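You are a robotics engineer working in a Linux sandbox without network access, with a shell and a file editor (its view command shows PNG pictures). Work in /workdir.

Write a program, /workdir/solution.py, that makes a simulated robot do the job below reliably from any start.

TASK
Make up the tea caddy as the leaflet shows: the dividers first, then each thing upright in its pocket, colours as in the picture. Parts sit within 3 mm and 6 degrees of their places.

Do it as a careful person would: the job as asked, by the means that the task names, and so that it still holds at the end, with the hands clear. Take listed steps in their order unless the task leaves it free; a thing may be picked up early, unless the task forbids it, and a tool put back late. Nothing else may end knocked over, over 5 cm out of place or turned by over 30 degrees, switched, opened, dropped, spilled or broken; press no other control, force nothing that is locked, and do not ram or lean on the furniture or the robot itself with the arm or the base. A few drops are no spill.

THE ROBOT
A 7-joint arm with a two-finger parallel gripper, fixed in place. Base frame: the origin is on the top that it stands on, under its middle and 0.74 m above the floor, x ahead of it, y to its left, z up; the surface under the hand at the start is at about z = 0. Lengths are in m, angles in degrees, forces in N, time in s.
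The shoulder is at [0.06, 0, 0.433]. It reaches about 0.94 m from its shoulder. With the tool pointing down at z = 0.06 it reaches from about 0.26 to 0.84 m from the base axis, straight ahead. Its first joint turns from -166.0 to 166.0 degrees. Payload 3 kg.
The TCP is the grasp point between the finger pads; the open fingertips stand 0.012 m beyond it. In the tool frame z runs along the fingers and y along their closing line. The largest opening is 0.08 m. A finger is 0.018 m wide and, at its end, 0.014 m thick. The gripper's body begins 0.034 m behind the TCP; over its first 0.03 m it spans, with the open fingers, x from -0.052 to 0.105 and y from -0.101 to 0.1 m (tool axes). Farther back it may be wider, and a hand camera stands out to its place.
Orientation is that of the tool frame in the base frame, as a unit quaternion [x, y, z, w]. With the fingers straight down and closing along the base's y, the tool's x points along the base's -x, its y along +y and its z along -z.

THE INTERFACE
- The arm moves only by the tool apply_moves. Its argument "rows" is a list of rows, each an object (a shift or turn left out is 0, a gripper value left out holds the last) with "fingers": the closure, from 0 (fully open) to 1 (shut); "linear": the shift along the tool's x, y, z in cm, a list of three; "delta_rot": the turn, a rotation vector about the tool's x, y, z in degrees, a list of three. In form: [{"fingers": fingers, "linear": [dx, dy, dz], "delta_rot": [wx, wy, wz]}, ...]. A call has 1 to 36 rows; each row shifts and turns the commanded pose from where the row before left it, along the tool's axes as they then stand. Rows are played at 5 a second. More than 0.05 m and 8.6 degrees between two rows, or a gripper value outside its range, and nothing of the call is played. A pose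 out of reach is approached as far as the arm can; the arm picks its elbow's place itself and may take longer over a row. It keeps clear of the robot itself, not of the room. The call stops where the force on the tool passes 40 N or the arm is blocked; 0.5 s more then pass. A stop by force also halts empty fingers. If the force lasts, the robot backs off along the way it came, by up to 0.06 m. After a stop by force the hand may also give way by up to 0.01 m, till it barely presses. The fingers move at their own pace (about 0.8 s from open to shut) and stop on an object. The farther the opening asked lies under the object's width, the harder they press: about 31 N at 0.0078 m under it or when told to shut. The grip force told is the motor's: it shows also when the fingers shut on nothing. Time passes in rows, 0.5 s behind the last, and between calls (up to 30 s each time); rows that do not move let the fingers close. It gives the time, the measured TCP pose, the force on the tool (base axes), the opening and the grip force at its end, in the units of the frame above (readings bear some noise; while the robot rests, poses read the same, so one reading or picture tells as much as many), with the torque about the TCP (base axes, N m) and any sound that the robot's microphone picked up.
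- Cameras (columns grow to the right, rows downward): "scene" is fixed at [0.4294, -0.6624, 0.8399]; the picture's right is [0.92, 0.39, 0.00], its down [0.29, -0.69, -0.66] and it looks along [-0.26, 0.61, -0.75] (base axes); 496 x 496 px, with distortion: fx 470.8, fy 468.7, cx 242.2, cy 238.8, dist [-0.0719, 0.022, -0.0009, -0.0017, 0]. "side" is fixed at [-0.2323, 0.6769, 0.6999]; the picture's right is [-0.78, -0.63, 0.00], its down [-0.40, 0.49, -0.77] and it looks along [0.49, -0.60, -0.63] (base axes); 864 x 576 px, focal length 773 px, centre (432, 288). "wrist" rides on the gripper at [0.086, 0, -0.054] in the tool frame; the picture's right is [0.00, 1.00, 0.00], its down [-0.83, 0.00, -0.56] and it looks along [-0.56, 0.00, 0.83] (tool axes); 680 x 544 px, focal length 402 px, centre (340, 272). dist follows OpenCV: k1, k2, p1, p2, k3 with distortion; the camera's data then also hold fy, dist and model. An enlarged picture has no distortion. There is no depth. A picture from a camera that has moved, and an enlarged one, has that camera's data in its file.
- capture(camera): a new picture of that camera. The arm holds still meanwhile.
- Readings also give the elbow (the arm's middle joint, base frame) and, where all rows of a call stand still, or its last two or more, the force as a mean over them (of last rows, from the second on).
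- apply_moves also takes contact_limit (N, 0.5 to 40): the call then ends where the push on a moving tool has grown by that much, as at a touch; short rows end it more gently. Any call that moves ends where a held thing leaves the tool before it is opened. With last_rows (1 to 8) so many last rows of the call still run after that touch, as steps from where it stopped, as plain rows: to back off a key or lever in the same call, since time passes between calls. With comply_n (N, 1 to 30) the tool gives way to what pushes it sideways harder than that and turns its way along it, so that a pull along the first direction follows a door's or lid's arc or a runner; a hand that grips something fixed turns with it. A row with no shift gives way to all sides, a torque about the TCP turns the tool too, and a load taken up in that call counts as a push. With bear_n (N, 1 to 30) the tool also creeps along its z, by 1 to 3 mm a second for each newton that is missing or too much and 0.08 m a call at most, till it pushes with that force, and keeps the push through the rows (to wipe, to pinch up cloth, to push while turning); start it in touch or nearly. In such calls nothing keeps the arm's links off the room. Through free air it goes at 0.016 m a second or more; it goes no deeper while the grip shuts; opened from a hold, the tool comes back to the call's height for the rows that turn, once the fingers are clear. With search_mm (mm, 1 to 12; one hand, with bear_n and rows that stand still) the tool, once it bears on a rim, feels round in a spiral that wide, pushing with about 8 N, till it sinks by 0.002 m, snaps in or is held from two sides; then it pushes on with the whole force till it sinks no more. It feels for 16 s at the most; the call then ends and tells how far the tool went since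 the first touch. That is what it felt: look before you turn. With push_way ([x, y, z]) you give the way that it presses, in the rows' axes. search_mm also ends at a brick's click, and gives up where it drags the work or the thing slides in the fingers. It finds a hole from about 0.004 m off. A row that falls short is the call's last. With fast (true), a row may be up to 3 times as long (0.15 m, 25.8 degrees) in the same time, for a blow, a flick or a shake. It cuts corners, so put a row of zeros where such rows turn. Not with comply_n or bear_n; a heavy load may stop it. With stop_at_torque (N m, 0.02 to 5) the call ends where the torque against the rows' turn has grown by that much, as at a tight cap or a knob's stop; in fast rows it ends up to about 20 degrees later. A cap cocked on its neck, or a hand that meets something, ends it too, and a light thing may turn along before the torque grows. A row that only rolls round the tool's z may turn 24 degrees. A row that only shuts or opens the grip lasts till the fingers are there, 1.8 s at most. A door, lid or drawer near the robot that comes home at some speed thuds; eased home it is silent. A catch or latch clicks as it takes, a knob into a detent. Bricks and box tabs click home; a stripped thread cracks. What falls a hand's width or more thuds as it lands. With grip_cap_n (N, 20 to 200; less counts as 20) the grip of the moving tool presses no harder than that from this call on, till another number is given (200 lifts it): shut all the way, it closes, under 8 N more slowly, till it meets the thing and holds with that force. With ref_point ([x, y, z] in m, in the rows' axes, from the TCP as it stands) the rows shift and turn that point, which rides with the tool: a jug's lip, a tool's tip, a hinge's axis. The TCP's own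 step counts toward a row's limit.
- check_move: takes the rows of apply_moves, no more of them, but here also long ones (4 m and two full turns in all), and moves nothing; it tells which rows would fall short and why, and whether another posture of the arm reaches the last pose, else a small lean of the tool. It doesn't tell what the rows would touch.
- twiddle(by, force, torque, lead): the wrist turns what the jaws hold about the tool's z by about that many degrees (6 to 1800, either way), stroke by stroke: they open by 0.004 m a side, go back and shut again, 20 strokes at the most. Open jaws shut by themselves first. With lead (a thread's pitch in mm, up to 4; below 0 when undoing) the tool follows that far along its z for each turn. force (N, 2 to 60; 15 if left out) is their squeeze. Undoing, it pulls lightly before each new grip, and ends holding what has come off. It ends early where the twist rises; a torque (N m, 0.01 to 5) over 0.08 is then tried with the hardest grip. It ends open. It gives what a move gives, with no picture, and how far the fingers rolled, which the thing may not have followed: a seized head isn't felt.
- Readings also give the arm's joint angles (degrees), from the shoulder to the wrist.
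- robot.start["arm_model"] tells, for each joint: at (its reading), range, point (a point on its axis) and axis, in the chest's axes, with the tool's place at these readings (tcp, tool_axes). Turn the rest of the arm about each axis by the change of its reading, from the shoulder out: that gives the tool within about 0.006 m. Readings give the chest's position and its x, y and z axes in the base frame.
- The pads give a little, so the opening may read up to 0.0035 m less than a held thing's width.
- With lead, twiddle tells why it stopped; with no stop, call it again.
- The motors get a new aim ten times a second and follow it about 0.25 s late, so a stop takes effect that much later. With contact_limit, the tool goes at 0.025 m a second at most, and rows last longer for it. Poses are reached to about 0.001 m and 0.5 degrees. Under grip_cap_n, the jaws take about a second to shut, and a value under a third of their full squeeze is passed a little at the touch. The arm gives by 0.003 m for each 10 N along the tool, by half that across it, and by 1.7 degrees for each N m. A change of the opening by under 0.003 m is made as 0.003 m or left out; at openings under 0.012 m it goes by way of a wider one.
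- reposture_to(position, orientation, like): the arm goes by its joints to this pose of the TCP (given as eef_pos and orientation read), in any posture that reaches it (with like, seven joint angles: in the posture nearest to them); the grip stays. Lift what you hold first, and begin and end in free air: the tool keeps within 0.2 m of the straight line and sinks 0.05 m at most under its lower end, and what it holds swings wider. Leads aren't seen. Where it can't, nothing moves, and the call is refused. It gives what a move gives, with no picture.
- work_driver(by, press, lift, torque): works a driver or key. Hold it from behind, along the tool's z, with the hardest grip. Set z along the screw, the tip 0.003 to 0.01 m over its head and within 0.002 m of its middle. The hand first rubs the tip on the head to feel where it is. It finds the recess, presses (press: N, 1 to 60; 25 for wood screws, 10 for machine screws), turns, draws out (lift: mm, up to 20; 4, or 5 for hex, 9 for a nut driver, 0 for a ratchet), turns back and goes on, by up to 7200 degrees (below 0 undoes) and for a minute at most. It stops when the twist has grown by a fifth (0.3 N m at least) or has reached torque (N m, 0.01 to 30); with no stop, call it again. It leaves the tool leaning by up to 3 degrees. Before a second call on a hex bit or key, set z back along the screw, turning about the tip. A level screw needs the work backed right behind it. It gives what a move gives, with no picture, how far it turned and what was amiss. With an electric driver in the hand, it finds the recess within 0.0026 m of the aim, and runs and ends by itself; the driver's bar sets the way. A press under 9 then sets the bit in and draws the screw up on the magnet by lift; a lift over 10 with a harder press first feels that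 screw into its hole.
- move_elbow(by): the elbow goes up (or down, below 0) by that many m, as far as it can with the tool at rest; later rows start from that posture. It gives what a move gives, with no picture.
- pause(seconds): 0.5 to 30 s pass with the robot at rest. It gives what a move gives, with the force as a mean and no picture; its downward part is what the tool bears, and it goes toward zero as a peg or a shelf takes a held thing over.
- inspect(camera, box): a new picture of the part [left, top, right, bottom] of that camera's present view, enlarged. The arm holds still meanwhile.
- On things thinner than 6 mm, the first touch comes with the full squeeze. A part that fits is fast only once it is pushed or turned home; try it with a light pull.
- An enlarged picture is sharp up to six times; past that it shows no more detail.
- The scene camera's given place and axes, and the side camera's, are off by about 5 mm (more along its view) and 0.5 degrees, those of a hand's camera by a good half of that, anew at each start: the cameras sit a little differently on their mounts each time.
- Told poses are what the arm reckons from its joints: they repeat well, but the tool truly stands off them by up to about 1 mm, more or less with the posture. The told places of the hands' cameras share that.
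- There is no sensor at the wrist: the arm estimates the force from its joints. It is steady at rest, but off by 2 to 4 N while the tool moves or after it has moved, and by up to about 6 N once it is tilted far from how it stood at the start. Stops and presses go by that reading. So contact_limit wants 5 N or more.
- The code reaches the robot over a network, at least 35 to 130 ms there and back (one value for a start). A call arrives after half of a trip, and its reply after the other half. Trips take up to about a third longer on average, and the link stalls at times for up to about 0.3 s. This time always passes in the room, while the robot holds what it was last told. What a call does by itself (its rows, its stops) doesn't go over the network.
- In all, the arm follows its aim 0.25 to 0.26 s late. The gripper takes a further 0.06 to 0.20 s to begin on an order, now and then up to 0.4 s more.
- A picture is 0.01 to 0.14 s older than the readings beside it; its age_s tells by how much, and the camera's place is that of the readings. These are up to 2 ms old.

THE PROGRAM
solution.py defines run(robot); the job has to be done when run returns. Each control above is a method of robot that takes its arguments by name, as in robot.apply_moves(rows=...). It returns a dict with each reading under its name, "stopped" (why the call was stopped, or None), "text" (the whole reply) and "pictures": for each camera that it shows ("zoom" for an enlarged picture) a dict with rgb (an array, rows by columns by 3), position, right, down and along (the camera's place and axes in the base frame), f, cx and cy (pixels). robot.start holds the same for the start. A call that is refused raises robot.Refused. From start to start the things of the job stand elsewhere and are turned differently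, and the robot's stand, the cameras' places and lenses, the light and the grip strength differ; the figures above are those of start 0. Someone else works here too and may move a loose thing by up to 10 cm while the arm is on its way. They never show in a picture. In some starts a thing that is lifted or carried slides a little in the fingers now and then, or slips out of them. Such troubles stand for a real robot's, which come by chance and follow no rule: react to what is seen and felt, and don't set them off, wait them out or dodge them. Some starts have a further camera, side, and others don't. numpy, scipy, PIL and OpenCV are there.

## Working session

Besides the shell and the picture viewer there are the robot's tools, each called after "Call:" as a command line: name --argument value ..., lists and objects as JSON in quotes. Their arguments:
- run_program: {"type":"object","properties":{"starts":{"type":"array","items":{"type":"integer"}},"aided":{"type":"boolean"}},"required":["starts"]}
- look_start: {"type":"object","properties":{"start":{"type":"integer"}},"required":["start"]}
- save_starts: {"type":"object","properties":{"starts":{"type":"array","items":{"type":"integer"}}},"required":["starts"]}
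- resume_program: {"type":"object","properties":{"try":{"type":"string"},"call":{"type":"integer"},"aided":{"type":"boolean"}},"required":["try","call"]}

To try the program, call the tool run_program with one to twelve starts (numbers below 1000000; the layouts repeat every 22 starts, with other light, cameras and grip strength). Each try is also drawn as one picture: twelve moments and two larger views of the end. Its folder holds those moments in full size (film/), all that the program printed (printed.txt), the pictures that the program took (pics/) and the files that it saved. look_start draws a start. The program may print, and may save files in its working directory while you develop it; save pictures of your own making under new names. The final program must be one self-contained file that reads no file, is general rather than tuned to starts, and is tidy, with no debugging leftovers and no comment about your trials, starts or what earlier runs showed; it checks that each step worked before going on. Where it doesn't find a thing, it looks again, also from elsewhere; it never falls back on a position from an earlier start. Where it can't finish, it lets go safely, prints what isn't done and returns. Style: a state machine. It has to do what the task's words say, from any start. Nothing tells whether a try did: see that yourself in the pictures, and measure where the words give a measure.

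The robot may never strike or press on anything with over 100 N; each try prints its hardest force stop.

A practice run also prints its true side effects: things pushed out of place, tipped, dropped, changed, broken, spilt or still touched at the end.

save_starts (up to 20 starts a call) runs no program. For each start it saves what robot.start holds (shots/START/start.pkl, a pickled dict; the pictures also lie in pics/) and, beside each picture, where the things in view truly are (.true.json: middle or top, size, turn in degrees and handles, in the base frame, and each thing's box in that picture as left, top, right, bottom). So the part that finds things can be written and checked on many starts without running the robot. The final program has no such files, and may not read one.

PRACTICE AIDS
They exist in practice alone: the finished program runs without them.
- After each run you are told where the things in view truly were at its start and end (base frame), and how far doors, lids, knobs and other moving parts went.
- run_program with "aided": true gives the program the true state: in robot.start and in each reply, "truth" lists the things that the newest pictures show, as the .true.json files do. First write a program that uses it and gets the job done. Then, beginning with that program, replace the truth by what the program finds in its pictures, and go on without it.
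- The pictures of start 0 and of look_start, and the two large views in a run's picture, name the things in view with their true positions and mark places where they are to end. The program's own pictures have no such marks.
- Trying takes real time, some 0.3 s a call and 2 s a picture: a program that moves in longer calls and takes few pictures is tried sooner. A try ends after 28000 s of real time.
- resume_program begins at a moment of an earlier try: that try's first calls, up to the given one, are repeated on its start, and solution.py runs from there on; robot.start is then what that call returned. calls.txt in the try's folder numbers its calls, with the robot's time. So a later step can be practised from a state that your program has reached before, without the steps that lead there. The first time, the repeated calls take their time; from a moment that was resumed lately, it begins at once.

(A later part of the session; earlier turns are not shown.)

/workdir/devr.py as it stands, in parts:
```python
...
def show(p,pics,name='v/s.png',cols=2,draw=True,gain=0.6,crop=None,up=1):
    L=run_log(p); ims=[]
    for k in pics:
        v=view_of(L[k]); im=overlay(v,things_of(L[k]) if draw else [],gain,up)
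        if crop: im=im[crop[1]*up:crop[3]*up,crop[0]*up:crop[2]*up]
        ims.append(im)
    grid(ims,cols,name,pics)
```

```bash
cd /workdir; cat src/80_job.py; cat exp/trace.py devr.py sub.py
```

```text
# ------------------------------------------------------------ the machine

SEEN = 0.4
MOST_SETBACKS = 6
MOST_STEPS = 900
SURVEY_HEIGHT = 0.42
ENTRY_OFFSETS = MM * np.array([(0, 0), (0, 0), (0.6, 0), (-0.6, 0), (0, 0.6), (0, -0.6),
                               (0.9, 0.7), (-0.9, -0.7), (0.9, -0.7), (-0.9, 0.7)])


class State(Enum):
    SURVEY = auto()
    FIND = auto()
    CHOOSE = auto()
    APPROACH = auto()
    GRASP = auto()
    SLIDE = auto()
    CARRY = auto()
    ALIGN = auto()
    INSERT = auto()
    RELEASE = auto()
    INSPECT = auto()
    RETIRE = auto()
    DONE = auto()


@dataclass
class Transfer:
    """A part on its way to its place, or to a spot on the table."""
    part: Thing
    grip: Grip
    station: Station
    spot: np.ndarray = None
    spin: np.ndarray = None
    grasped: np.ndarray = None
    in_hand: np.ndarray = None
    misses: int = 0

    @property
    def target(self):
        return self.part.holder.pose @ self.part.place if self.spot is None else self.spot

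    @property
    def depth(self):
        return self.part.depth if self.spot is None else 4 * MM

    def tool_at(self, height):
        """The tool pose that holds the part so high over its target."""
        pose = shifted(self.target @ self.spin @ inverse(self.in_hand), height * Z)
        return shifted(pose, flat(0, 0, 0, yaw_of(pose))[:3, :2] @ ENTRY_OFFSETS[self.misses])


def azimuth_of(point):
    return np.degrees(np.arctan2(point[1], point[0]))


def overviews(reach=0.44, height=0.62, azimuths=(-63, -21, 21, 63), yaw=0):
    return [looking_down(turn(2, azimuth) @ (reach, 0, height), azimuth + yaw, CAMERA_LEAN) for azimuth in azimuths]


def close_views(point, height, yaws):
    """Tool poses that look down on a point, with the camera turned in different ways."""
    azimuth = azimuth_of(point)
    camera = turn(2, azimuth) @ (max(np.hypot(*point[:2]), 0.34), 0, height)
    return [looking_down(camera, azimuth + yaw, 25 if yaw else CAMERA_LEAN) for yaw in yaws]


def side_views(pose):
    """Tool poses that look at the long sides of a thing, aslant."""
    return [looking_down(pose[:3, 3] + turn(2, yaw) @ (-back, 0, height), yaw, lean)
            for back, height, lean in ((0.15, 0.24, 5), (0.09, 0.3, 22), (0.2, 0.32, 8))
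            for yaw in yaw_of(pose) + np.array([90, -90])]


def corner_error(shape, pose, wanted):
    """How far sideways the foot of a thing is from where it should be, at worst."""
    corners = lattice([-0.5, 0.5], [-0.5, 0.5], [0]) * shape.size * bool(shape.period)
    return np.linalg.norm((moved(pose, corners) - moved(wanted, corners))[:, :2], axis=1).max()


class Job:
    """The state machine: each state is a method that acts, checks the outcome and names the next state."""

    def __init__(self, robot):
        self.arm, self.table = Arm(robot), Table()
        self.transfer = None
        self.slid = False

    def run(self):
        state = State.SURVEY
        for _ in range(MOST_STEPS):
            state = getattr(self, state.name.lower())()
            if state is State.DONE:
                return
        self.retire()

    # Looking

    @property
    def holding(self):
        return self.transfer is not None and self.transfer.in_hand is not None

    def swing(self, station):
        if not self.holding:
            return self.arm.swing(station, self.table.tall())
        shape = self.transfer.part.shape
        load = moved(self.transfer.in_hand, surface_points(shape.solids, 0.03))
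        return self.arm.swing(station, self.table.tall(), load, 22 if shape is POT else 60)

    def views_from(self, poses):
        """Yields a view from each of the poses that the arm can get to."""
        for pose in poses:
            tall = self.table.tall()
            postures, costs = good_postures([pose], tall)
            clear = least_gap(tall + ROBOT, moved(pose, HAND_OUTLINE)).min() > 0.03
            if clear and len(costs) and self.swing(Station(pose, pose, postures, costs)):
                yield self.look()

    def look(self):
        """A new view; a held part is measured in it."""
        view = self.arm.look()
        if self.holding:
            transfer, shape = self.transfer, self.transfer.part.shape
            steady = fit(view, shape, view.tool @ transfer.grasped, doubt(0.8, 0.5, 0.3, 0.5))
            slid = fit(view, shape, steady.pose, doubt(3, 4, 5, 3))
            if slid.support > steady.support + 0.1:
                steady = fit(view, shape, slid.pose, doubt(1, 1, 1, 1))
                transfer.grasped = inverse(view.tool) @ steady.pose
            transfer.in_hand = inverse(view.tool) @ steady.pose
            transfer.part.pose = steady.pose
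            view.load = transfer.part.solids
        return view

    def track(self, thing, view, spreads=(1, 4)):
        """Updates a thing's pose from a view; False if it is not about where it was."""
        for spread in spreads:
            seen = self.table.sight(thing, view, doubt(spread, 0.4 * spread, 0.15 * spread, 0.5 * spread))
            if seen.support > SEEN + 0.15 * (spread < spreads[-1]):
                thing.pose = seen.pose
                return True
        return False

    def learn_facing(self, thing):
        for view in self.views_from(side_views(thing.pose)):
            if not self.track(thing, view):
                return thing.lose()
            self.table.note_facing(thing, [self.table.sight(thing, view, doubt(0.5, 0.5, 0.1, 0.3))])
            if thing.facing_known:
                return

    def survey(self):
        """Finds the caddy, calibrates the camera on it and finds the rest."""
        arm, table, caddy = self.arm, self.table, self.table.caddy
        arm.rise_to(SURVEY_HEIGHT)
        views = list(self.views_from(overviews()))
        further = self.views_from(overviews(0.36, 0.55, (40, 0, -40, -90, 90), 60))
        for thing in (caddy, table.leaflet):
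            while not table.discover(thing, views, SURE_CREDIT, drift=5):
                views.append(next(further, None))
                if views[-1] is None:
                    return State.RETIRE
        views += self.views_from(close_views(caddy.pose[:3, 3], 0.36, (90, 0, -90)))
        arm.mount = table.refine([caddy], views, arm.mount, 4)
        table.discover(table.tub, views, 0.1)
        found = [caddy] + [part for part in table.by_size if table.discover(part, views, SURE_CREDIT)]
        arm.mount = table.refine(found, views, arm.mount, 1.5)
        for thing in found:
            if thing.shape.gaps:
                table.note_facing(thing, [table.sight(thing, view, doubt(1, 1, 0.2, 0.4)) for view in views])
        return State.CHOOSE

    def missing(self):
        return [thing for thing in [self.table.caddy] + self.table.parts
                if thing.pose is None and not thing.seated and thing.setbacks < MOST_SETBACKS]

    def find(self):
        """Looks for a missing thing, first around where it was last seen and then all over the table."""
        thing, views = self.missing()[0], []
        nearby = [] if thing.last_seen is None else close_views(thing.last_seen, 0.42, (0, 70, -70))
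        poses = nearby + overviews(0.36, 0.5, (-95, -60, -25, 25, 60, 95), 50) + overviews(0.58, 0.5, (70, 35, -35, -70))
        self.arm.rise_to(0.16)
        for view in self.views_from(poses):
            views.append(view)
            if self.table.discover(thing, views[-4:], SURE_CREDIT):
                break
        else:
            if not self.table.discover(thing, views, LEAST_CREDIT):
                thing.setbacks += MOST_SETBACKS // 2
        if thing.pose is not None and thing.shape.gaps:
            self.table.note_facing(thing, [self.table.sight(thing, view, doubt(1, 1, 0.2, 0.4)) for view in views])
        return State.CARRY if self.holding else State.CHOOSE

    # Planning

    def choose(self):
        """Picks the next part in the leaflet's order that the hand can take to its place."""
        table, self.transfer = self.table, None
        if self.missing():
            return State.FIND
        if table.caddy.pose is None:
            return State.RETIRE
        if not self.slid:
            self.slid, self.transfer = True, self.plan_slide()
        for step in table.steps:
            waiting = [part for part in step if not part.seated and part.pose is not None
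                       and part.setbacks < MOST_SETBACKS and (part.holder is table.caddy or part.holder.seated)]
            for part in [table.caddy] + waiting:
                if not part.facing_known and self.transfer is None:
                    self.learn_facing(part)
                    if part.pose is None:
                        return State.FIND
            for plan in (self.plan, self.plan_detour):
                for part in waiting:
                    self.transfer = self.transfer or plan(part)
            if self.transfer:
                return State.APPROACH
            if step[0].shape in (LONG_DIVIDER, SHORT_DIVIDER) and not all(part.seated for part in step):
                break
        return State.INSPECT

    def plan(self, part, spot=None):
        target = part.holder.pose @ part.place if spot is None else spot
        options = [grip for grip in GRIPS[part.shape] if grip not in part.bad_grips]
        found = best_transfer(options, part.pose, target, turns_of(part.shape), self.table.site(part, part.pose),
                              self.table.site(part, target), self.arm.joints)
        return found and Transfer(part, *found, spot)

    def plan_if(self, part, mover, pose):
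        """Whether a part could be taken to its place if a thing stood elsewhere."""
        actual, mover.pose = mover.pose, pose
        possible = self.plan(part) is not None
        mover.pose = actual
        return possible

    def plan_detour(self, part):
        """Plans to set a part, or a neighbour that is in its way, down on a free spot."""
        def away(other):
            return distance(other.pose, part.pose)[0]

        loose = [other for other in self.table.parts if not other.seated and other.pose is not None
                 and other.shape not in (LONG_DIVIDER, SHORT_DIVIDER) and away(other) < 0.15]
        for mover in sorted(loose, key=away):
            if mover is not part and not self.plan_if(part, mover, None):
                continue
            for spot in self.table.spots_for(mover)[:6]:
                transfer = self.plan(mover, spot)
                if transfer and self.plan_if(part, mover, spot):
                    return transfer
        return None

    def plan_slide(self):
        """Plans to slide the caddy a little outward if it stands too near the robot to work in."""
        caddy = self.table.caddy
        room = STAND.gap(moved(caddy.pose, CADDY.points) * (1, 1, 0) + STAND.pose[2, 3] * Z).min()
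        if room > 0.05:
            return None
        side = np.sign(caddy.pose[:3, 1] @ caddy.pose[:3, 3])
        caddy.bad_grips = [grip for grip in GRIPS[CADDY] if grip.tool[1, 3] * side < 0]
        return self.plan(caddy, shifted(caddy.pose, min(0.04, 0.075 - room) * side * caddy.pose[:3, 1]))

    # Handling

    def setback(self, reason, lost=False):
        """Gives up this try at a part, with the hand open and clear."""
        part, grip = self.transfer.part, self.transfer.grip
        print(f"{part.name}: {reason}")
        part.setbacks += 1
        self.transfer.in_hand = None
        self.arm.set_gap(grip.ready)
        self.arm.rise_to(self.transfer.station.above[2, 3])
        if lost:
            part.lose()
        return State.CHOOSE

    def approach(self):
        """Brings the open hand down to just over the part, watching the part on the way."""
        arm, part, grip = self.arm, self.transfer.part, self.transfer.grip
        planned = part.pose
        arm.set_gap(grip.ready)
        if not self.swing(self.transfer.station):
            part.bad_grips.append(grip)
            return self.setback("no way to it")
        if not self.track(part, self.look()):
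            return self.setback("not where it was", lost=True)
        if corner_error(part.shape, part.pose, planned) > 5 * MM:
            return State.CHOOSE
        over = part.shape.size[2] - grip.tool[2, 3] + FINGERTIP + 12 * MM
        if not arm.go(shifted(part.pose @ grip.tool, over * Z), touch=TOUCH):
            part.bad_grips.append(grip)
            return self.setback("the hand was stopped over it")
        if not self.track(part, self.look()):
            return self.setback("not where it was", lost=True)
        return State.GRASP

    def gripping(self):
        return abs(self.arm.gap - self.transfer.grip.held) < 2.5 * MM

    def grasp(self):
        arm, transfer = self.arm, self.transfer
        part, grip = transfer.part, transfer.grip
        if not arm.go(part.pose @ grip.tool, 4 * MM, TOUCH):
            part.bad_grips.append(grip)
            return self.setback("the fingers were stopped beside it")
        arm.set_gap(grip.asked)
        if not self.gripping():
            return self.setback("the fingers did not close on it", lost=True)
        if part is self.table.caddy:
            return State.SLIDE
        self.table.note_free_spot(part)
        transfer.grasped = transfer.in_hand = inverse(arm.pose) @ part.pose
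        if not (arm.rise_to(transfer.station.above[2, 3]) and self.gripping()):
            return self.setback("it did not come up", lost=True)
        self.look()
        return State.CARRY

    def slide(self):
        arm, caddy, grip = self.arm, self.table.caddy, self.transfer.grip
        arm.go(self.transfer.spot @ grip.tool, 4 * MM, 2 * TOUCH)
        caddy.pose = arm.pose @ inverse(grip.tool)
        caddy.pose = flat(*caddy.pose[:2, 3], 0, yaw_of(caddy.pose))
        arm.set_gap(grip.loose)
        arm.rise_to(self.transfer.station.above[2, 3])
        if not self.track(caddy, self.look()):
            caddy.lose()
        return State.CHOOSE

    def dropped(self):
        self.transfer.part.pose = self.arm.pose @ self.transfer.in_hand
        return self.setback("it slipped out of the fingers", lost=True)

    def carry(self):
        """Takes the part to over its target."""
        arm, transfer = self.arm, self.transfer
        if self.table.caddy.pose is None:
            return State.FIND if self.missing() else State.RETIRE
        site, choices = self.table.site(transfer.part, transfer.target), []
        for spin in turns_of(transfer.part.shape):
            station = site.station(transfer.target @ spin @ inverse(transfer.in_hand), transfer.grip.loose)
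            if station:
                choices.append((station.nearest(arm.joints, 1)[1][0], spin, station))
        for _, transfer.spin, transfer.station in sorted(choices, key=lambda choice: choice[0])[:4]:
            arrived = self.swing(transfer.station)
            if not self.gripping():
                return self.dropped()
            if arrived:
                return State.ALIGN
        return self.put_aside("no way to its place")

    def put_aside(self, reason):
        """Sends the held part to a free spot instead, to be gripped anew."""
        transfer, part = self.transfer, self.transfer.part
        print(f"{part.name}: {reason}")
        part.setbacks += 1
        part.bad_grips.append(transfer.grip)
        spots = self.table.spots_for(part)
        if not spots or part.setbacks > MOST_SETBACKS + 3:
            return State.RETIRE
        transfer.spot, transfer.misses = spots[part.setbacks % len(spots)], 0
        self.arm.rise_to(transfer.station.above[2, 3])
        return State.CARRY

    def measure(self):
        """Measures the held part and its holder in one picture; False if the holder is gone."""
        view, transfer = self.look(), self.transfer
        return transfer.spot is not None or self.track(transfer.part.holder, view)

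    def entry_heights(self):
        """The heights at which the part's foot is about to pass a close neighbour, and the rim."""
        part, rim = self.transfer.part, self.transfer.depth + 4 * MM
        heights = np.arange(rim + 6 * MM, TALLEST_PART, 2 * MM)
        foot = moved(self.transfer.target, surface_points(part.shape.solids[:1], 0.008) * (1, 1, 0))
        tight = least_gap(self.table.solids(part), foot + heights[:, None, None] * Z).min(1) < 4 * MM
        return [heights[tight].max() + 2 * MM, rim] if tight.any() else [rim]

    def align(self):
        """Lowers the part to just over its pocket, correcting its way by the pictures."""
        arm, transfer = self.arm, self.transfer
        expected = transfer.target
        if not self.measure():
            self.table.caddy.lose()
            return State.FIND
        if distance(expected, transfer.target)[0] > 8 * MM:
            return State.CARRY
        for height in self.entry_heights():
            for _ in range(3):
                free = arm.go(transfer.tool_at(height), touch=TOUCH)
                if not self.gripping():
                    return self.dropped()
                if not free:
                    return self.missed()
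                self.measure()
                wanted = transfer.tool_at(height) @ transfer.in_hand
                if corner_error(transfer.part.shape, transfer.part.pose, wanted) < 0.25 * MM:
                    break
        return State.INSERT

    def missed(self):
        transfer = self.transfer
        self.arm.rise_to(transfer.tool_at(self.entry_heights()[0] + 6 * MM)[2, 3])
        if transfer.misses + 1 == len(ENTRY_OFFSETS):
            return self.put_aside("it does not go in")
        transfer.misses += 1
        return State.ALIGN

    def insert(self):
        """Lowers the part until it stands on the floor, and checks by eye that it does."""
        arm, transfer = self.arm, self.transfer
        arm.go(transfer.tool_at(-1 * MM), 2 * MM, TOUCH)
        if not self.gripping():
            return self.dropped()
        self.measure()
        offset = inverse(transfer.target @ transfer.spin) @ transfer.part.pose
        highest = moved(offset, lattice([-0.5, 0.5], [-0.5, 0.5], [0]) * transfer.part.shape.size)[:, 2].max()
        return State.RELEASE if highest < 2.5 * MM else self.missed()

    def release(self):
        """Lets go, draws the hand back and checks that the part has stayed in its place."""
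        arm, transfer, part = self.arm, self.transfer, self.transfer.part
        arm.set_gap(transfer.grip.loose)
        transfer.in_hand = None
        arm.rise_to(transfer.station.above[2, 3])
        view = self.look()
        if not self.track(part, view):
            return self.setback("not where it was put", lost=True)
        if transfer.spot is None:
            self.track(part.holder, view)
            if not part.settle():
                return self.setback("not in its place")
        return State.CHOOSE

    # Finishing

    def inspect(self):
        """Looks over the whole caddy."""
        self.arm.rise_to(0.16)
        list(self.views_from(close_views(self.table.caddy.pose[:3, 3], 0.36, (0,))))
        return State.RETIRE

    def retire(self):
        """Lets go of anything that is held, lifts the hand clear and reports."""
        if self.holding:
            lowest = (self.arm.pose @ self.transfer.in_hand)[2, 3]
            self.arm.go(shifted(self.arm.pose, -lowest * Z), 5 * MM, TOUCH)
            self.arm.set_gap(self.transfer.grip.loose)
        self.arm.rise_to(0.2)
        undone = [part.name for part in self.table.parts if not part.seated]
        print("Not in place: " + ", ".join(undone) if undone else "The tea caddy is made up.")
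        return State.DONE


def run(robot):
    Job(robot).run()


# ---- development wrapper
import pickle, time, traceback
np.set_printoptions(precision=2, suppress=True, linewidth=200)
LOG = []
TRUE_NAME = {'red': 'breakfast tea carton', 'yellow': 'camomile tea carton', 'green': 'mint tea carton', 'blue': 'jasmine tea carton', 'gold': 'gold coffee pod', 'purple': 'purple coffee pod', 'teal': 'teal coffee pod', 'long': 'long divider', 'pod': 'pod block', 'sugar': 'sugar pot', 'lid': 'sugar pot lid', 'caddy': 'tea caddy'}
def true_name(n):
    w = n.split(); return TRUE_NAME.get(w[0]) or ('tea cup' if w[-1] == 'cup' else 'short divider')
class Spy:
    def __init__(s, robot): s.robot, s.start, s.Refused, s.n, s.pics, s.truth, s.t = robot, robot.start, robot.Refused, 0, 0, None, 0
    def __getattr__(s, name):
        def f(**k):
            s.n += 1
            try: r = getattr(s.robot, name)(**k)
            except s.robot.Refused as e:
                print('   #%d %s REFUSED %s' % (s.n, name, str(e)[:200]), np.array(s.last['joint angles']), '->', np.array(k.get('like', []))); raise
            if name in ('capture', 'inspect'): s.pics += 1; s.truth = r.get('truth')
            else:
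                s.t = r.get('t', s.t); s.last = r
                if r.get('stopped'): print('   #%d %s stopped: %s z=%.4f F=%s gap=%.4f' % (s.n, name, r['stopped'], r['eef_pos'][2], r['wrist_force'], r['finger_gap']))
            return r
        return f
def true_pose(spy, thing, near):
    c = [t for t in spy.truth or [] if t['name'] == true_name(thing.name)]
    if not c: return None
    t = min(c, key=lambda t: np.linalg.norm(np.array(t['centre'][:2]) - near[:2, 3]))
    return t
def cmp_truth(spy, thing):
    if thing.pose is None: return ''
    t = true_pose(spy, thing, thing.pose)
    if t is None: return ''
    mid = moved(thing.pose, thing.shape.size * Z / 2)
    d = (mid - t['centre']) * 1000
    return ' err %s yaw %.2f tilt %.2f/%s' % (d, wrapped(yaw_of(thing.pose) - t['yaw'], thing.shape.period) if thing.shape.period else 0, tilt_of(thing.pose), t['tilt'])
def run(robot):
    spy = Spy(robot); job = Job(spy); t0 = time.process_time()
    g = globals(); real_fit = g['fit']; fits = []
    def logged_fit(*a, **k):
        r = real_fit(*a, **k); fits.append(r); return r
    g['fit'] = logged_fit
    for st in State:
        if st is State.DONE: continue
        def wrap(f, st=st):
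            def w():
                tr = job.transfer
                print('%s %s #%d t=%.0f cpu=%.0f' % (st.name, tr.part.name if tr else '', spy.n, spy.t, time.process_time() - t0), ('miss %d' % tr.misses) if tr and tr.misses else '')
                out = f()
                if st is State.CHOOSE and job.transfer:
                    tr = job.transfer; T = tr.grip.tool
                    print('   plan', tr.part.name, 'grip', T[:3, 3] * 1000, 'yaw %.0f lean %.0f' % (yaw_of(T) + 180, np.degrees(np.arcsin(T[2, 0]))), 'cost %.0f' % tr.station.costs.min(), 'spot' if tr.spot is not None else '')
                if st is State.SURVEY:
                    print('   mount', nudge_between(MOUNT, job.arm.mount) * np.array([1000] * 3 + [57.3] * 3))
                    for th in job.table.things: print('  ', th.name, None if th.pose is None else th.pose[:3, 3] * 1000, '' if th.pose is None else '%.1f' % yaw_of(th.pose), 'facing %.1f' % th.facing if th.shape.gaps else '')
                if st is State.INSERT and tr.in_hand is not None:
                    print('   inserted', nudge_between(tr.target @ tr.spin, tr.part.pose) * np.array([1000] * 3 + [57.3] * 3), 'F', spy.last['wrist_force'])
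                if st is State.RELEASE and tr.part.seated:
                    print('   seat', nudge_between(tr.part.place, tr.part.seat) * np.array([1000] * 3 + [57.3] * 3))
                return out
            return w
        setattr(job, st.name.lower(), wrap(getattr(job, st.name.lower())))
    look, track = job.look, job.track
    def logged_look():
        del fits[:]
        before = {t.name: t.pose for t in job.table.things}
        tr = job.transfer; grasped = tr.grasped if job.holding else None
        v = look()
        LOG.append(dict(pic=spy.pics, call=spy.n, tool=v.tool, gap=v.gap, mount=v.mount, truth=spy.truth, poses=before, joints=job.arm.joints, part=tr.part.name if tr else None, grasped=grasped, in_hand=tr.in_hand if tr else None, force=getattr(spy, 'last', {}).get('wrist_force')))
        if job.holding:
            print('   p%d held sup %s gap %.1f d %s%s' % (spy.pics, np.array([f.support for f in fits]), v.gap * 1000, nudge_between(inverse(tr.grip.tool), tr.in_hand) * np.array([1000] * 3 + [57.3] * 3), cmp_truth(spy, tr.part)))
        return v
    def logged_track(thing, view, *a, **k):
        del fits[:]; old = thing.pose
        ok = track(thing, view, *a, **k)
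        print('   p%d %s sup %s len %.0f moved %s%s' % (spy.pics, thing.name, np.array([f.support for f in fits]), fits[-1].length * 1000, (nudge_between(old, thing.pose) * np.array([1000] * 3 + [57.3] * 3))[[0, 1, 2, 5]], cmp_truth(spy, thing)))
        return ok
    job.look, job.track = logged_look, logged_track
    try: job.run()
    except Exception: print(traceback.format_exc())
    pickle.dump(LOG, open('log.pkl', 'wb'))
    print('END calls %d pics %d t=%.0f cpu=%.0f' % (spy.n, spy.pics, spy.t, time.process_time() - t0))
from devv import *
import lib
def run_log(p):
    L=pickle.load(open(p+'/log.pkl','rb')); files=sorted(f for f in glob.glob(p+'/pics/*.png') if not os.path.basename(f).startswith('000'))
    files.sort(key=lambda f:int(os.path.basename(f).split('_')[0]))
    for l in L: l['file']=files[l['pic']-1]
    return {l['pic']:l for l in L}
def view_of(l,mount=None): return View(loadpic(l['file']),l['tool'],l['gap'],l['mount'] if mount is None else mount)
SHAPES={t.name:t.shape for t in Table().things}
def things_of(l,held=True):
    T=[[n,SHAPES[n],P] for n,P in l['poses'].items() if P is not None]
    if l['in_hand'] is not None:
        for t in T:
            if t[0]==l['part']: t[2]=l['tool']@l['in_hand']
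    return T
def show(p,pics,name='v/s.png',cols=2,draw=True,gain=0.6,crop=None,up=1):
    L=run_log(p); ims=[]
    for k in pics:
        v=view_of(L[k]); im=overlay(v,things_of(L[k]) if draw else [],gain,up)
        if crop: im=im[crop[1]*up:crop[3]*up,crop[0]*up:crop[2]*up]
        ims.append(im)
    grid(ims,cols,name,pics)
def sub(path,a,b):
    s=open(path).read(); assert a in s,(path,a); assert s.count(a)==1,('many',path,a); open(path,'w').write(s.replace(a,b,1))
def between(path,a,b,new):
    s=open(path).read(); i=s.index(a); j=s.index(b,i); open(path,'w').write(s[:i]+new+s[j:])
```

View /workdir/start0/pics/000_scene.png

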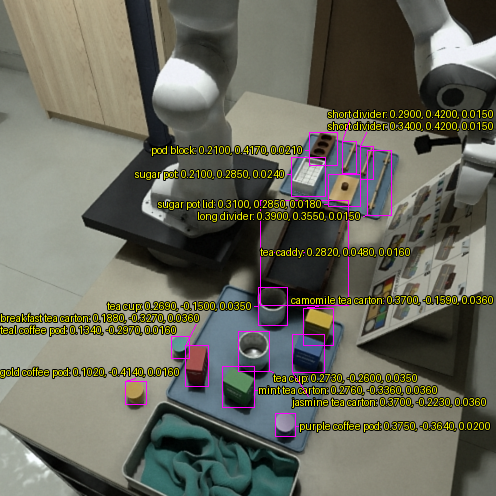

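```bash
cd /workdir; cat devv.py dev.py; head -c 5000 runs/013_start3/printed.txt
```

```text
from dev import *
import dev
from lib import *
np.set_printoptions(precision=2,suppress=True,linewidth=170)
SH={'tea caddy':CADDY,'long divider':LONG_DIVIDER,'short divider':SHORT_DIVIDER,'pod block':BLOCK,'sugar pot':POT,'sugar pot lid':LID,'tea cup':CUP}
def shape_of(n): return POD if 'coffee' in n else CARTON if 'carton' in n else SH.get(n)
def true_things(T):
    return [[t['name'],shape_of(t['name']),flat(*t['centre'][:2],t['foot_top_z'][0],t['yaw'])] for t in T if shape_of(t['name']) is not None]
def mkview(l,src='cam',mount=MOUNT):
    r,p=l[1],l[2]
    T=frame(r['eef_pos'],Rotation.from_quat(r['orientation']).as_matrix())
    if src=='cam': T=frame(p['position'],Rotation.from_matrix(np.column_stack([p['right'],p['down'],p['along']])).as_matrix())@inverse(MOUNT)
    return View(p,T,r['finger_gap'],mount)
def overlay(v,things,gain=0.6,up=1):
    im=(255*(v.image/255)**gain).astype(np.uint8); im=cv2.resize(im,None,fx=up,fy=up,interpolation=cv2.INTER_CUBIC)
    for i,(n,s,P) in enumerate(things):
        oth=[x for j,(_,s2,P2) in enumerate(things) if j!=i for x in placed(P2,s2.solids)]
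        t=Trace(v,s,P,oth,0.002)
        if t.count:
            for (u,w),c in zip(t.pixels,t.support()): cv2.circle(im,(int(((u+.5)*up-.5)*16),int(((w+.5)*up-.5)*16)),16,(0,255,0) if c>0.3 else (255,0,0),-1,cv2.LINE_AA,4)
    return im

U=np.array([1000]*3+[57.3]*3)
def load_run(p):
    L=pickle.load(open(p+'/log.pkl','rb')); th={}
    for l in L:
        for t in l[3] or []: th[(t['name'],tuple(t['centre']))]=t
    return L,true_things(th.values())
def others_of(things,i): return [x for j,(_,s2,P2) in enumerate(things) if j!=i for x in placed(P2,s2.solids)]
def calib(L,things,src,rounds=2,mount=MOUNT):
    things=[list(t) for t in things]
    for k in range(rounds):
        views=[mkview(l,src,mount) for l in L]; S=[]
        for i,(n,s,P) in enumerate(things):
            o=others_of(things,i)
            g=[fit(v,s,P,doubt(3.5,2,0.4,1.5) if k==0 else doubt(1,1,0.2,0.4),o) for v in views]
            S.append([x for x in g if x.support>0.35 and x.length>0.06])
        mount,P=adjust(mount,S,[t[2] for t in things],[doubt(5,0.7,0.1,2)]*len(things))
        for t,p in zip(things,P): t[2]=p
    return mount,things,S
import pickle,json,glob,os,numpy as np,cv2
def load_start(s): return pickle.load(open(f'shots/{s}/start.pkl','rb'))
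def truth(s):
    th={}
    for f in glob.glob(f'shots/{s}/pics/*.true.json'):
        for t in json.load(open(f))['things']: th[(t['name'],tuple(t['centre']))]=t
    return list(th.values())
def loadpic(png):
    p=json.load(open(png[:-4]+'.json')); p={k:(np.array(v) if isinstance(v,list) else v) for k,v in p.items()}
    p['rgb']=cv2.imread(png)[...,::-1].copy(); return p
def proj(p,X):
    X=np.asarray(X,float); d=X-p['position']
    z=d@p['along']; x=d@p['right']/z; y=d@p['down']/z
    if 'dist' in p:
        k1,k2,p1,p2,k3=p['dist']; r=x*x+y*y; g=1+k1*r+k2*r*r+k3*r**3
        x,y=x*g+2*p1*x*y+p2*(r+2*x*x),y*g+p1*(r+2*y*y)+2*p2*x*y
    return np.stack([p['f']*x+p['cx'],p.get('fy',p['f'])*y+p['cy']],-1)
def ray(p,uv):
    x=(uv[0]-p['cx'])/p['f']; y=(uv[1]-p['cy'])/p.get('fy',p['f'])
    if 'dist' in p:
        x,y=cv2.undistortPoints(np.array([[[x,y]]],float),np.eye(3),np.array(p['dist'],float))[0,0]
    d=p['along']+x*p['right']+y*p['down']; return d/np.linalg.norm(d)
def hit(p,uv,z):
    d=ray(p,uv); return p['position']+d*(z-p['position'][2])/d[2]
def tri(obs):
    A=np.zeros((3,3));b=np.zeros(3)
    for p,uv in obs:
        d=ray(p,uv); M=np.eye(3)-np.outer(d,d); A+=M; b+=M@p['position']
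    return np.linalg.solve(A,b)
def rect(p,o,ex,ey,w,h,res):
    u,v=np.meshgrid(np.arange(w)*res,np.arange(h)*res)
    X=np.asarray(o)+u[...,None]*np.asarray(ex)+v[...,None]*np.asarray(ey)
    m=(proj(p,X)-0.5).astype(np.float32)
    return cv2.remap(p['rgb'],m[...,0],m[...,1],cv2.INTER_CUBIC)
def grid(ims,cols,name,labels=None):
    ims=[np.ascontiguousarray(i[...,::-1]) for i in ims]
    if labels is not None:
        for i,l in zip(ims,labels): cv2.putText(i,str(l),(4,16),0,0.55,(0,0,255),2)
    while len(ims)%cols: ims.append(ims[0]*0)
    cv2.imwrite(name,np.vstack([np.hstack(ims[i:i+cols]) for i in range(0,len(ims),cols)]))
SURVEY  #0 t=0 cpu=0 
   mount [-3.89  1.77 -0.08  0.2  -0.07 -0.12]
   caddy [319.96   0.22  -0.91] 89.3 facing 15.1
   leaflet [444.23 -14.55   4.17] -87.9 
   tub [ 297.72 -538.43   -2.86] 0.3 
   long divider [390.44 305.42   2.74] 90.0 
   left divider None  facing 0.0
   right divider None  facing 0.0
   pod block [210.54 367.42   3.35] 90.1 
   purple pod [ 203.02 -382.98    3.43] -0.0 
   gold pod [ 114.43 -328.68   -0.89] -0.0 
   teal pod [ 262.87 -403.05    2.27] 0.0 
   red carton [ 370.83 -336.76    2.51] 89.4 
   yellow carton [ 370.9  -208.75    2.63] -89.7 
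   blue carton [ 370.94 -272.86    2.37] -89.9 
   green carton [ 370.98 -400.85    2.45] 89.7 
   sugar pot [210.51 235.46   3.48] -90.1 
   lid [310.67 235.45   3.34] 90.1 
   left cup [ 284.7  -196.33    3.14] 0.5 
   right cup [ 273.7  -309.85    3.49] 0.1 
CHOOSE  #23 t=30 cpu=13 
FIND  #23 t=30 cpu=13 
CHOOSE  #38 t=61 cpu=15 
FIND  #38 t=61 cpu=15 
CHOOSE  #53 t=81 cpu=17 
   plan long divider grip [ 0.  0. 22.] yaw 180 lean -0 cost 101 
APPROACH long divider #53 t=81 cpu=17 
   p18 long divider sup [0.61] len 946 moved [ 0.73 -0.32  0.44 -0.04] err [ 1.21  0.1  -0.83] yaw -0.01 tilt 0.23/0
   p19 long divider sup [0.74] len 716 moved [ 0.38 -0.8  -0.15 -0.01] err [ 1.53 -0.72 -0.98] yaw -0.02 tilt 0.14/0
GRASP long divider #60 t=94 cpu=17 
   p20 held sup [0.59 0.76 0.77] gap 4.0 d [-0.01  0.27  1.03 -0.56 -1.22 -0.08] err [ 1.32 -0.33  0.97] yaw 0.09 tilt 1.11/0
CARRY long divider #64 t=99 cpu=17 
ALIGN long divider #67 t=105 cpu=17 
   p21 held sup [0.77 0.81] gap 4.0 d [ 0.17  0.46  0.93 -0.61 -1.31 -0.25] err [2.1  0.1  0.41] yaw 0.37 tilt 0.44/1
   p21 caddy sup [0.65] len 1296 moved [ 0.63 -1.06  0.14 -0.01] err [ 1.61 -0.85 -0.77] yaw 0.28 tilt 0.08/0
   p22 held sup [0.85 0.86] gap 4.0 d [-0.04  0.27  1.18 -0.53 -1.22 -0.11] err [ 2.08 -0.48  0.83] yaw 0.29 tilt 0.35/2
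   p22 caddy sup [0.77] len 992 moved [ 0.09 -0.11  0.09 -0.02] err [ 1.69 -0.95 -0.68] yaw 0.26 tilt 0.02/0
   p23 held sup [0.85 0.86] gap 4.0 d [-0.03  0.28  1.16 -0.54 -1.23 -0.13] err [ 1.54 -0.23  0.72] yaw 0.25 tilt 0.18/1
   p23 caddy sup [0.76] len 982 moved [-0.1  -0.09 -0.14  0.  ] err [ 1.6  -1.04 -0.82] yaw 0.26 tilt 0.03/0
   p24 held sup [0.84 0.85] gap 4.0 d [-0.02  0.29  1.14 -0.56 -1.23 -0.1 ] err [ 2.   -0.12  0.74] yaw 0.24 tilt 0.21/1
   p24 caddy sup [0.78] len 992 moved [ 0.23 -0.11 -0.01  0.02] err [ 1.81 -1.15 -0.83] yaw 0.28 tilt 0.01/0
INSERT long divider #74 t=111 cpu=18 
   #75 apply_moves stopped: stopped in row 14: TOUCH z=0.0334 F=[2.3, -2.3, 3.8] gap=0.0040
   p25 held sup [0.8  0.84] gap 4.0 d [ 0.15  0.27  1.3  -0.53 -1.36 -0.08] err [ 1.96 -0.55  0.48] yaw 0.25 tilt 0.46/1
   p25 caddy sup [0.65] len 641 moved [-0.4   0.19  0.08 -0.06] err [ 1.41 -0.96 -0.75] yaw 0.22 tilt 0.02/0
   inserted [ 0.01  0.23  1.23 -0.4   0.25  0.03] F [2.3, -2.3, 3.8]
RELEASE long divider #76 t=115 cpu=18 
   p26 long divider sup [0.63] len 917 moved [-0.26  0.01  0.64  0.  ] err [ 1.7  -0.5   1.11] yaw 0.25 tilt 0.61/0
   p26 caddy sup [0.72] len 1225 moved [ 0.16  0.11 -0.19  0.07] err [ 1.57 -0.85 -0.94] yaw 0.29 tilt 0.02/0
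   seat [ 0.14  0.42  2.05  0.22  0.59 -0.04]
CHOOSE long divider #79 t=118 cpu=18 
   plan left divider grip [-9.  0. 22.] yaw 360 lean -0 cost 231 
APPROACH left divider #79 t=118 cpu=18 
   p27 left divider sup [0.51 0.45] len 609 moved [ 5.39 -1.89 -0.32  0.02] err [ 6.42 -0.73 -2.45] yaw -0.01 tilt 0.30/0
CHOOSE left divider #84 t=125 cpu=18 
   plan left divider grip [-9.  0. 22.] yaw 360 lean -0 cost 217 
APPROACH left divider #84 t=125 cpu=19 
   p28 left divider sup [0.38 0.4 ] len 609 moved [-0.15 -0.19  0.52 -0.1 ] err [ 6.47 -0.92 -1.93] yaw -0.11 tilt 0.73/0
   p29 left divider sup [0.31 0.57] len 451 moved [-4.78  6.41  0.82  0.03] err [ 1.54  5.36 -1.11] yaw -0.08 tilt 0.71/0
GRASP left divider #90 t=132 cpu=19 
   p30 held sup [0.52 0.55] gap 4.3 d [ 0.02  0.29  0.   -0.63  0.11 -0.11] err [ 1.35  5.4  -0.8 ] yaw -0.10 tilt 0.73/0
CARRY left divider #94 t=138 cpu=19 
ALIGN left divider #97 t=144 cpu=19 
   p31 held sup [0.49 0.68 0.69] gap 4.3 d [ 3.12  0.33 -2.3  -0.63 -1.4  -0.08] err [10.41 -0.51  1.25] yaw 0.35 tilt 1.32/1
   p31 caddy sup [0.67] len 1543 moved [-0.72  0.45  0.25 -0.03] err [ 0.91 -0.43 -0.69] yaw 0.26 tilt 0.22/0
   p32 held sup [0.76 0.76] gap 4.3 d [ 3.12  0.35 -2.33 -0.68 -1.37 -0.08] err [10.62 -0.24  1.61] yaw 0.07 tilt 0.55/1
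   p32 caddy sup [0.75] len 1068 moved [-0.06 -0.19 -0.08  0.  ] err [ 0.87 -0.61 -0.77] yaw 0.26 tilt 0.28/0
   p33 held sup [0.75 0.76] gap 4.3 d [ 3.11  0.33 -2.32 -0.64 -1.37 -0.11] err [10.22 -1.11  1.78] yaw 0.09 tilt 0.17/1
   p33 caddy sup [0.74] len 1056 moved [ 0.13 -0.16 -0.05  0.03] err [ 0.99 -0.77 -0.83] yaw 0.29 tilt 0.24/0
   p34 held sup [0.76 0.77] gap 4.3 d [ 3.01  0.35 -2.28 -0.68 -1.44 -0.09] err [10.11 -0.59  1.66] yaw -0.44 tilt 0.62/1
   p34 caddy sup [0.75] len 1048 moved [ 0.02  0.02 -0.06 -0.08] err [ 1.03 -0.76 -0.88] yaw 0.21 
```

```bash
cd /workdir; python3 - <<EOF
from devr import *
show('runs/013_start3',[27,29,22,32],draw=False,gain=0.8)
EOF
```

```text
(no output)
```

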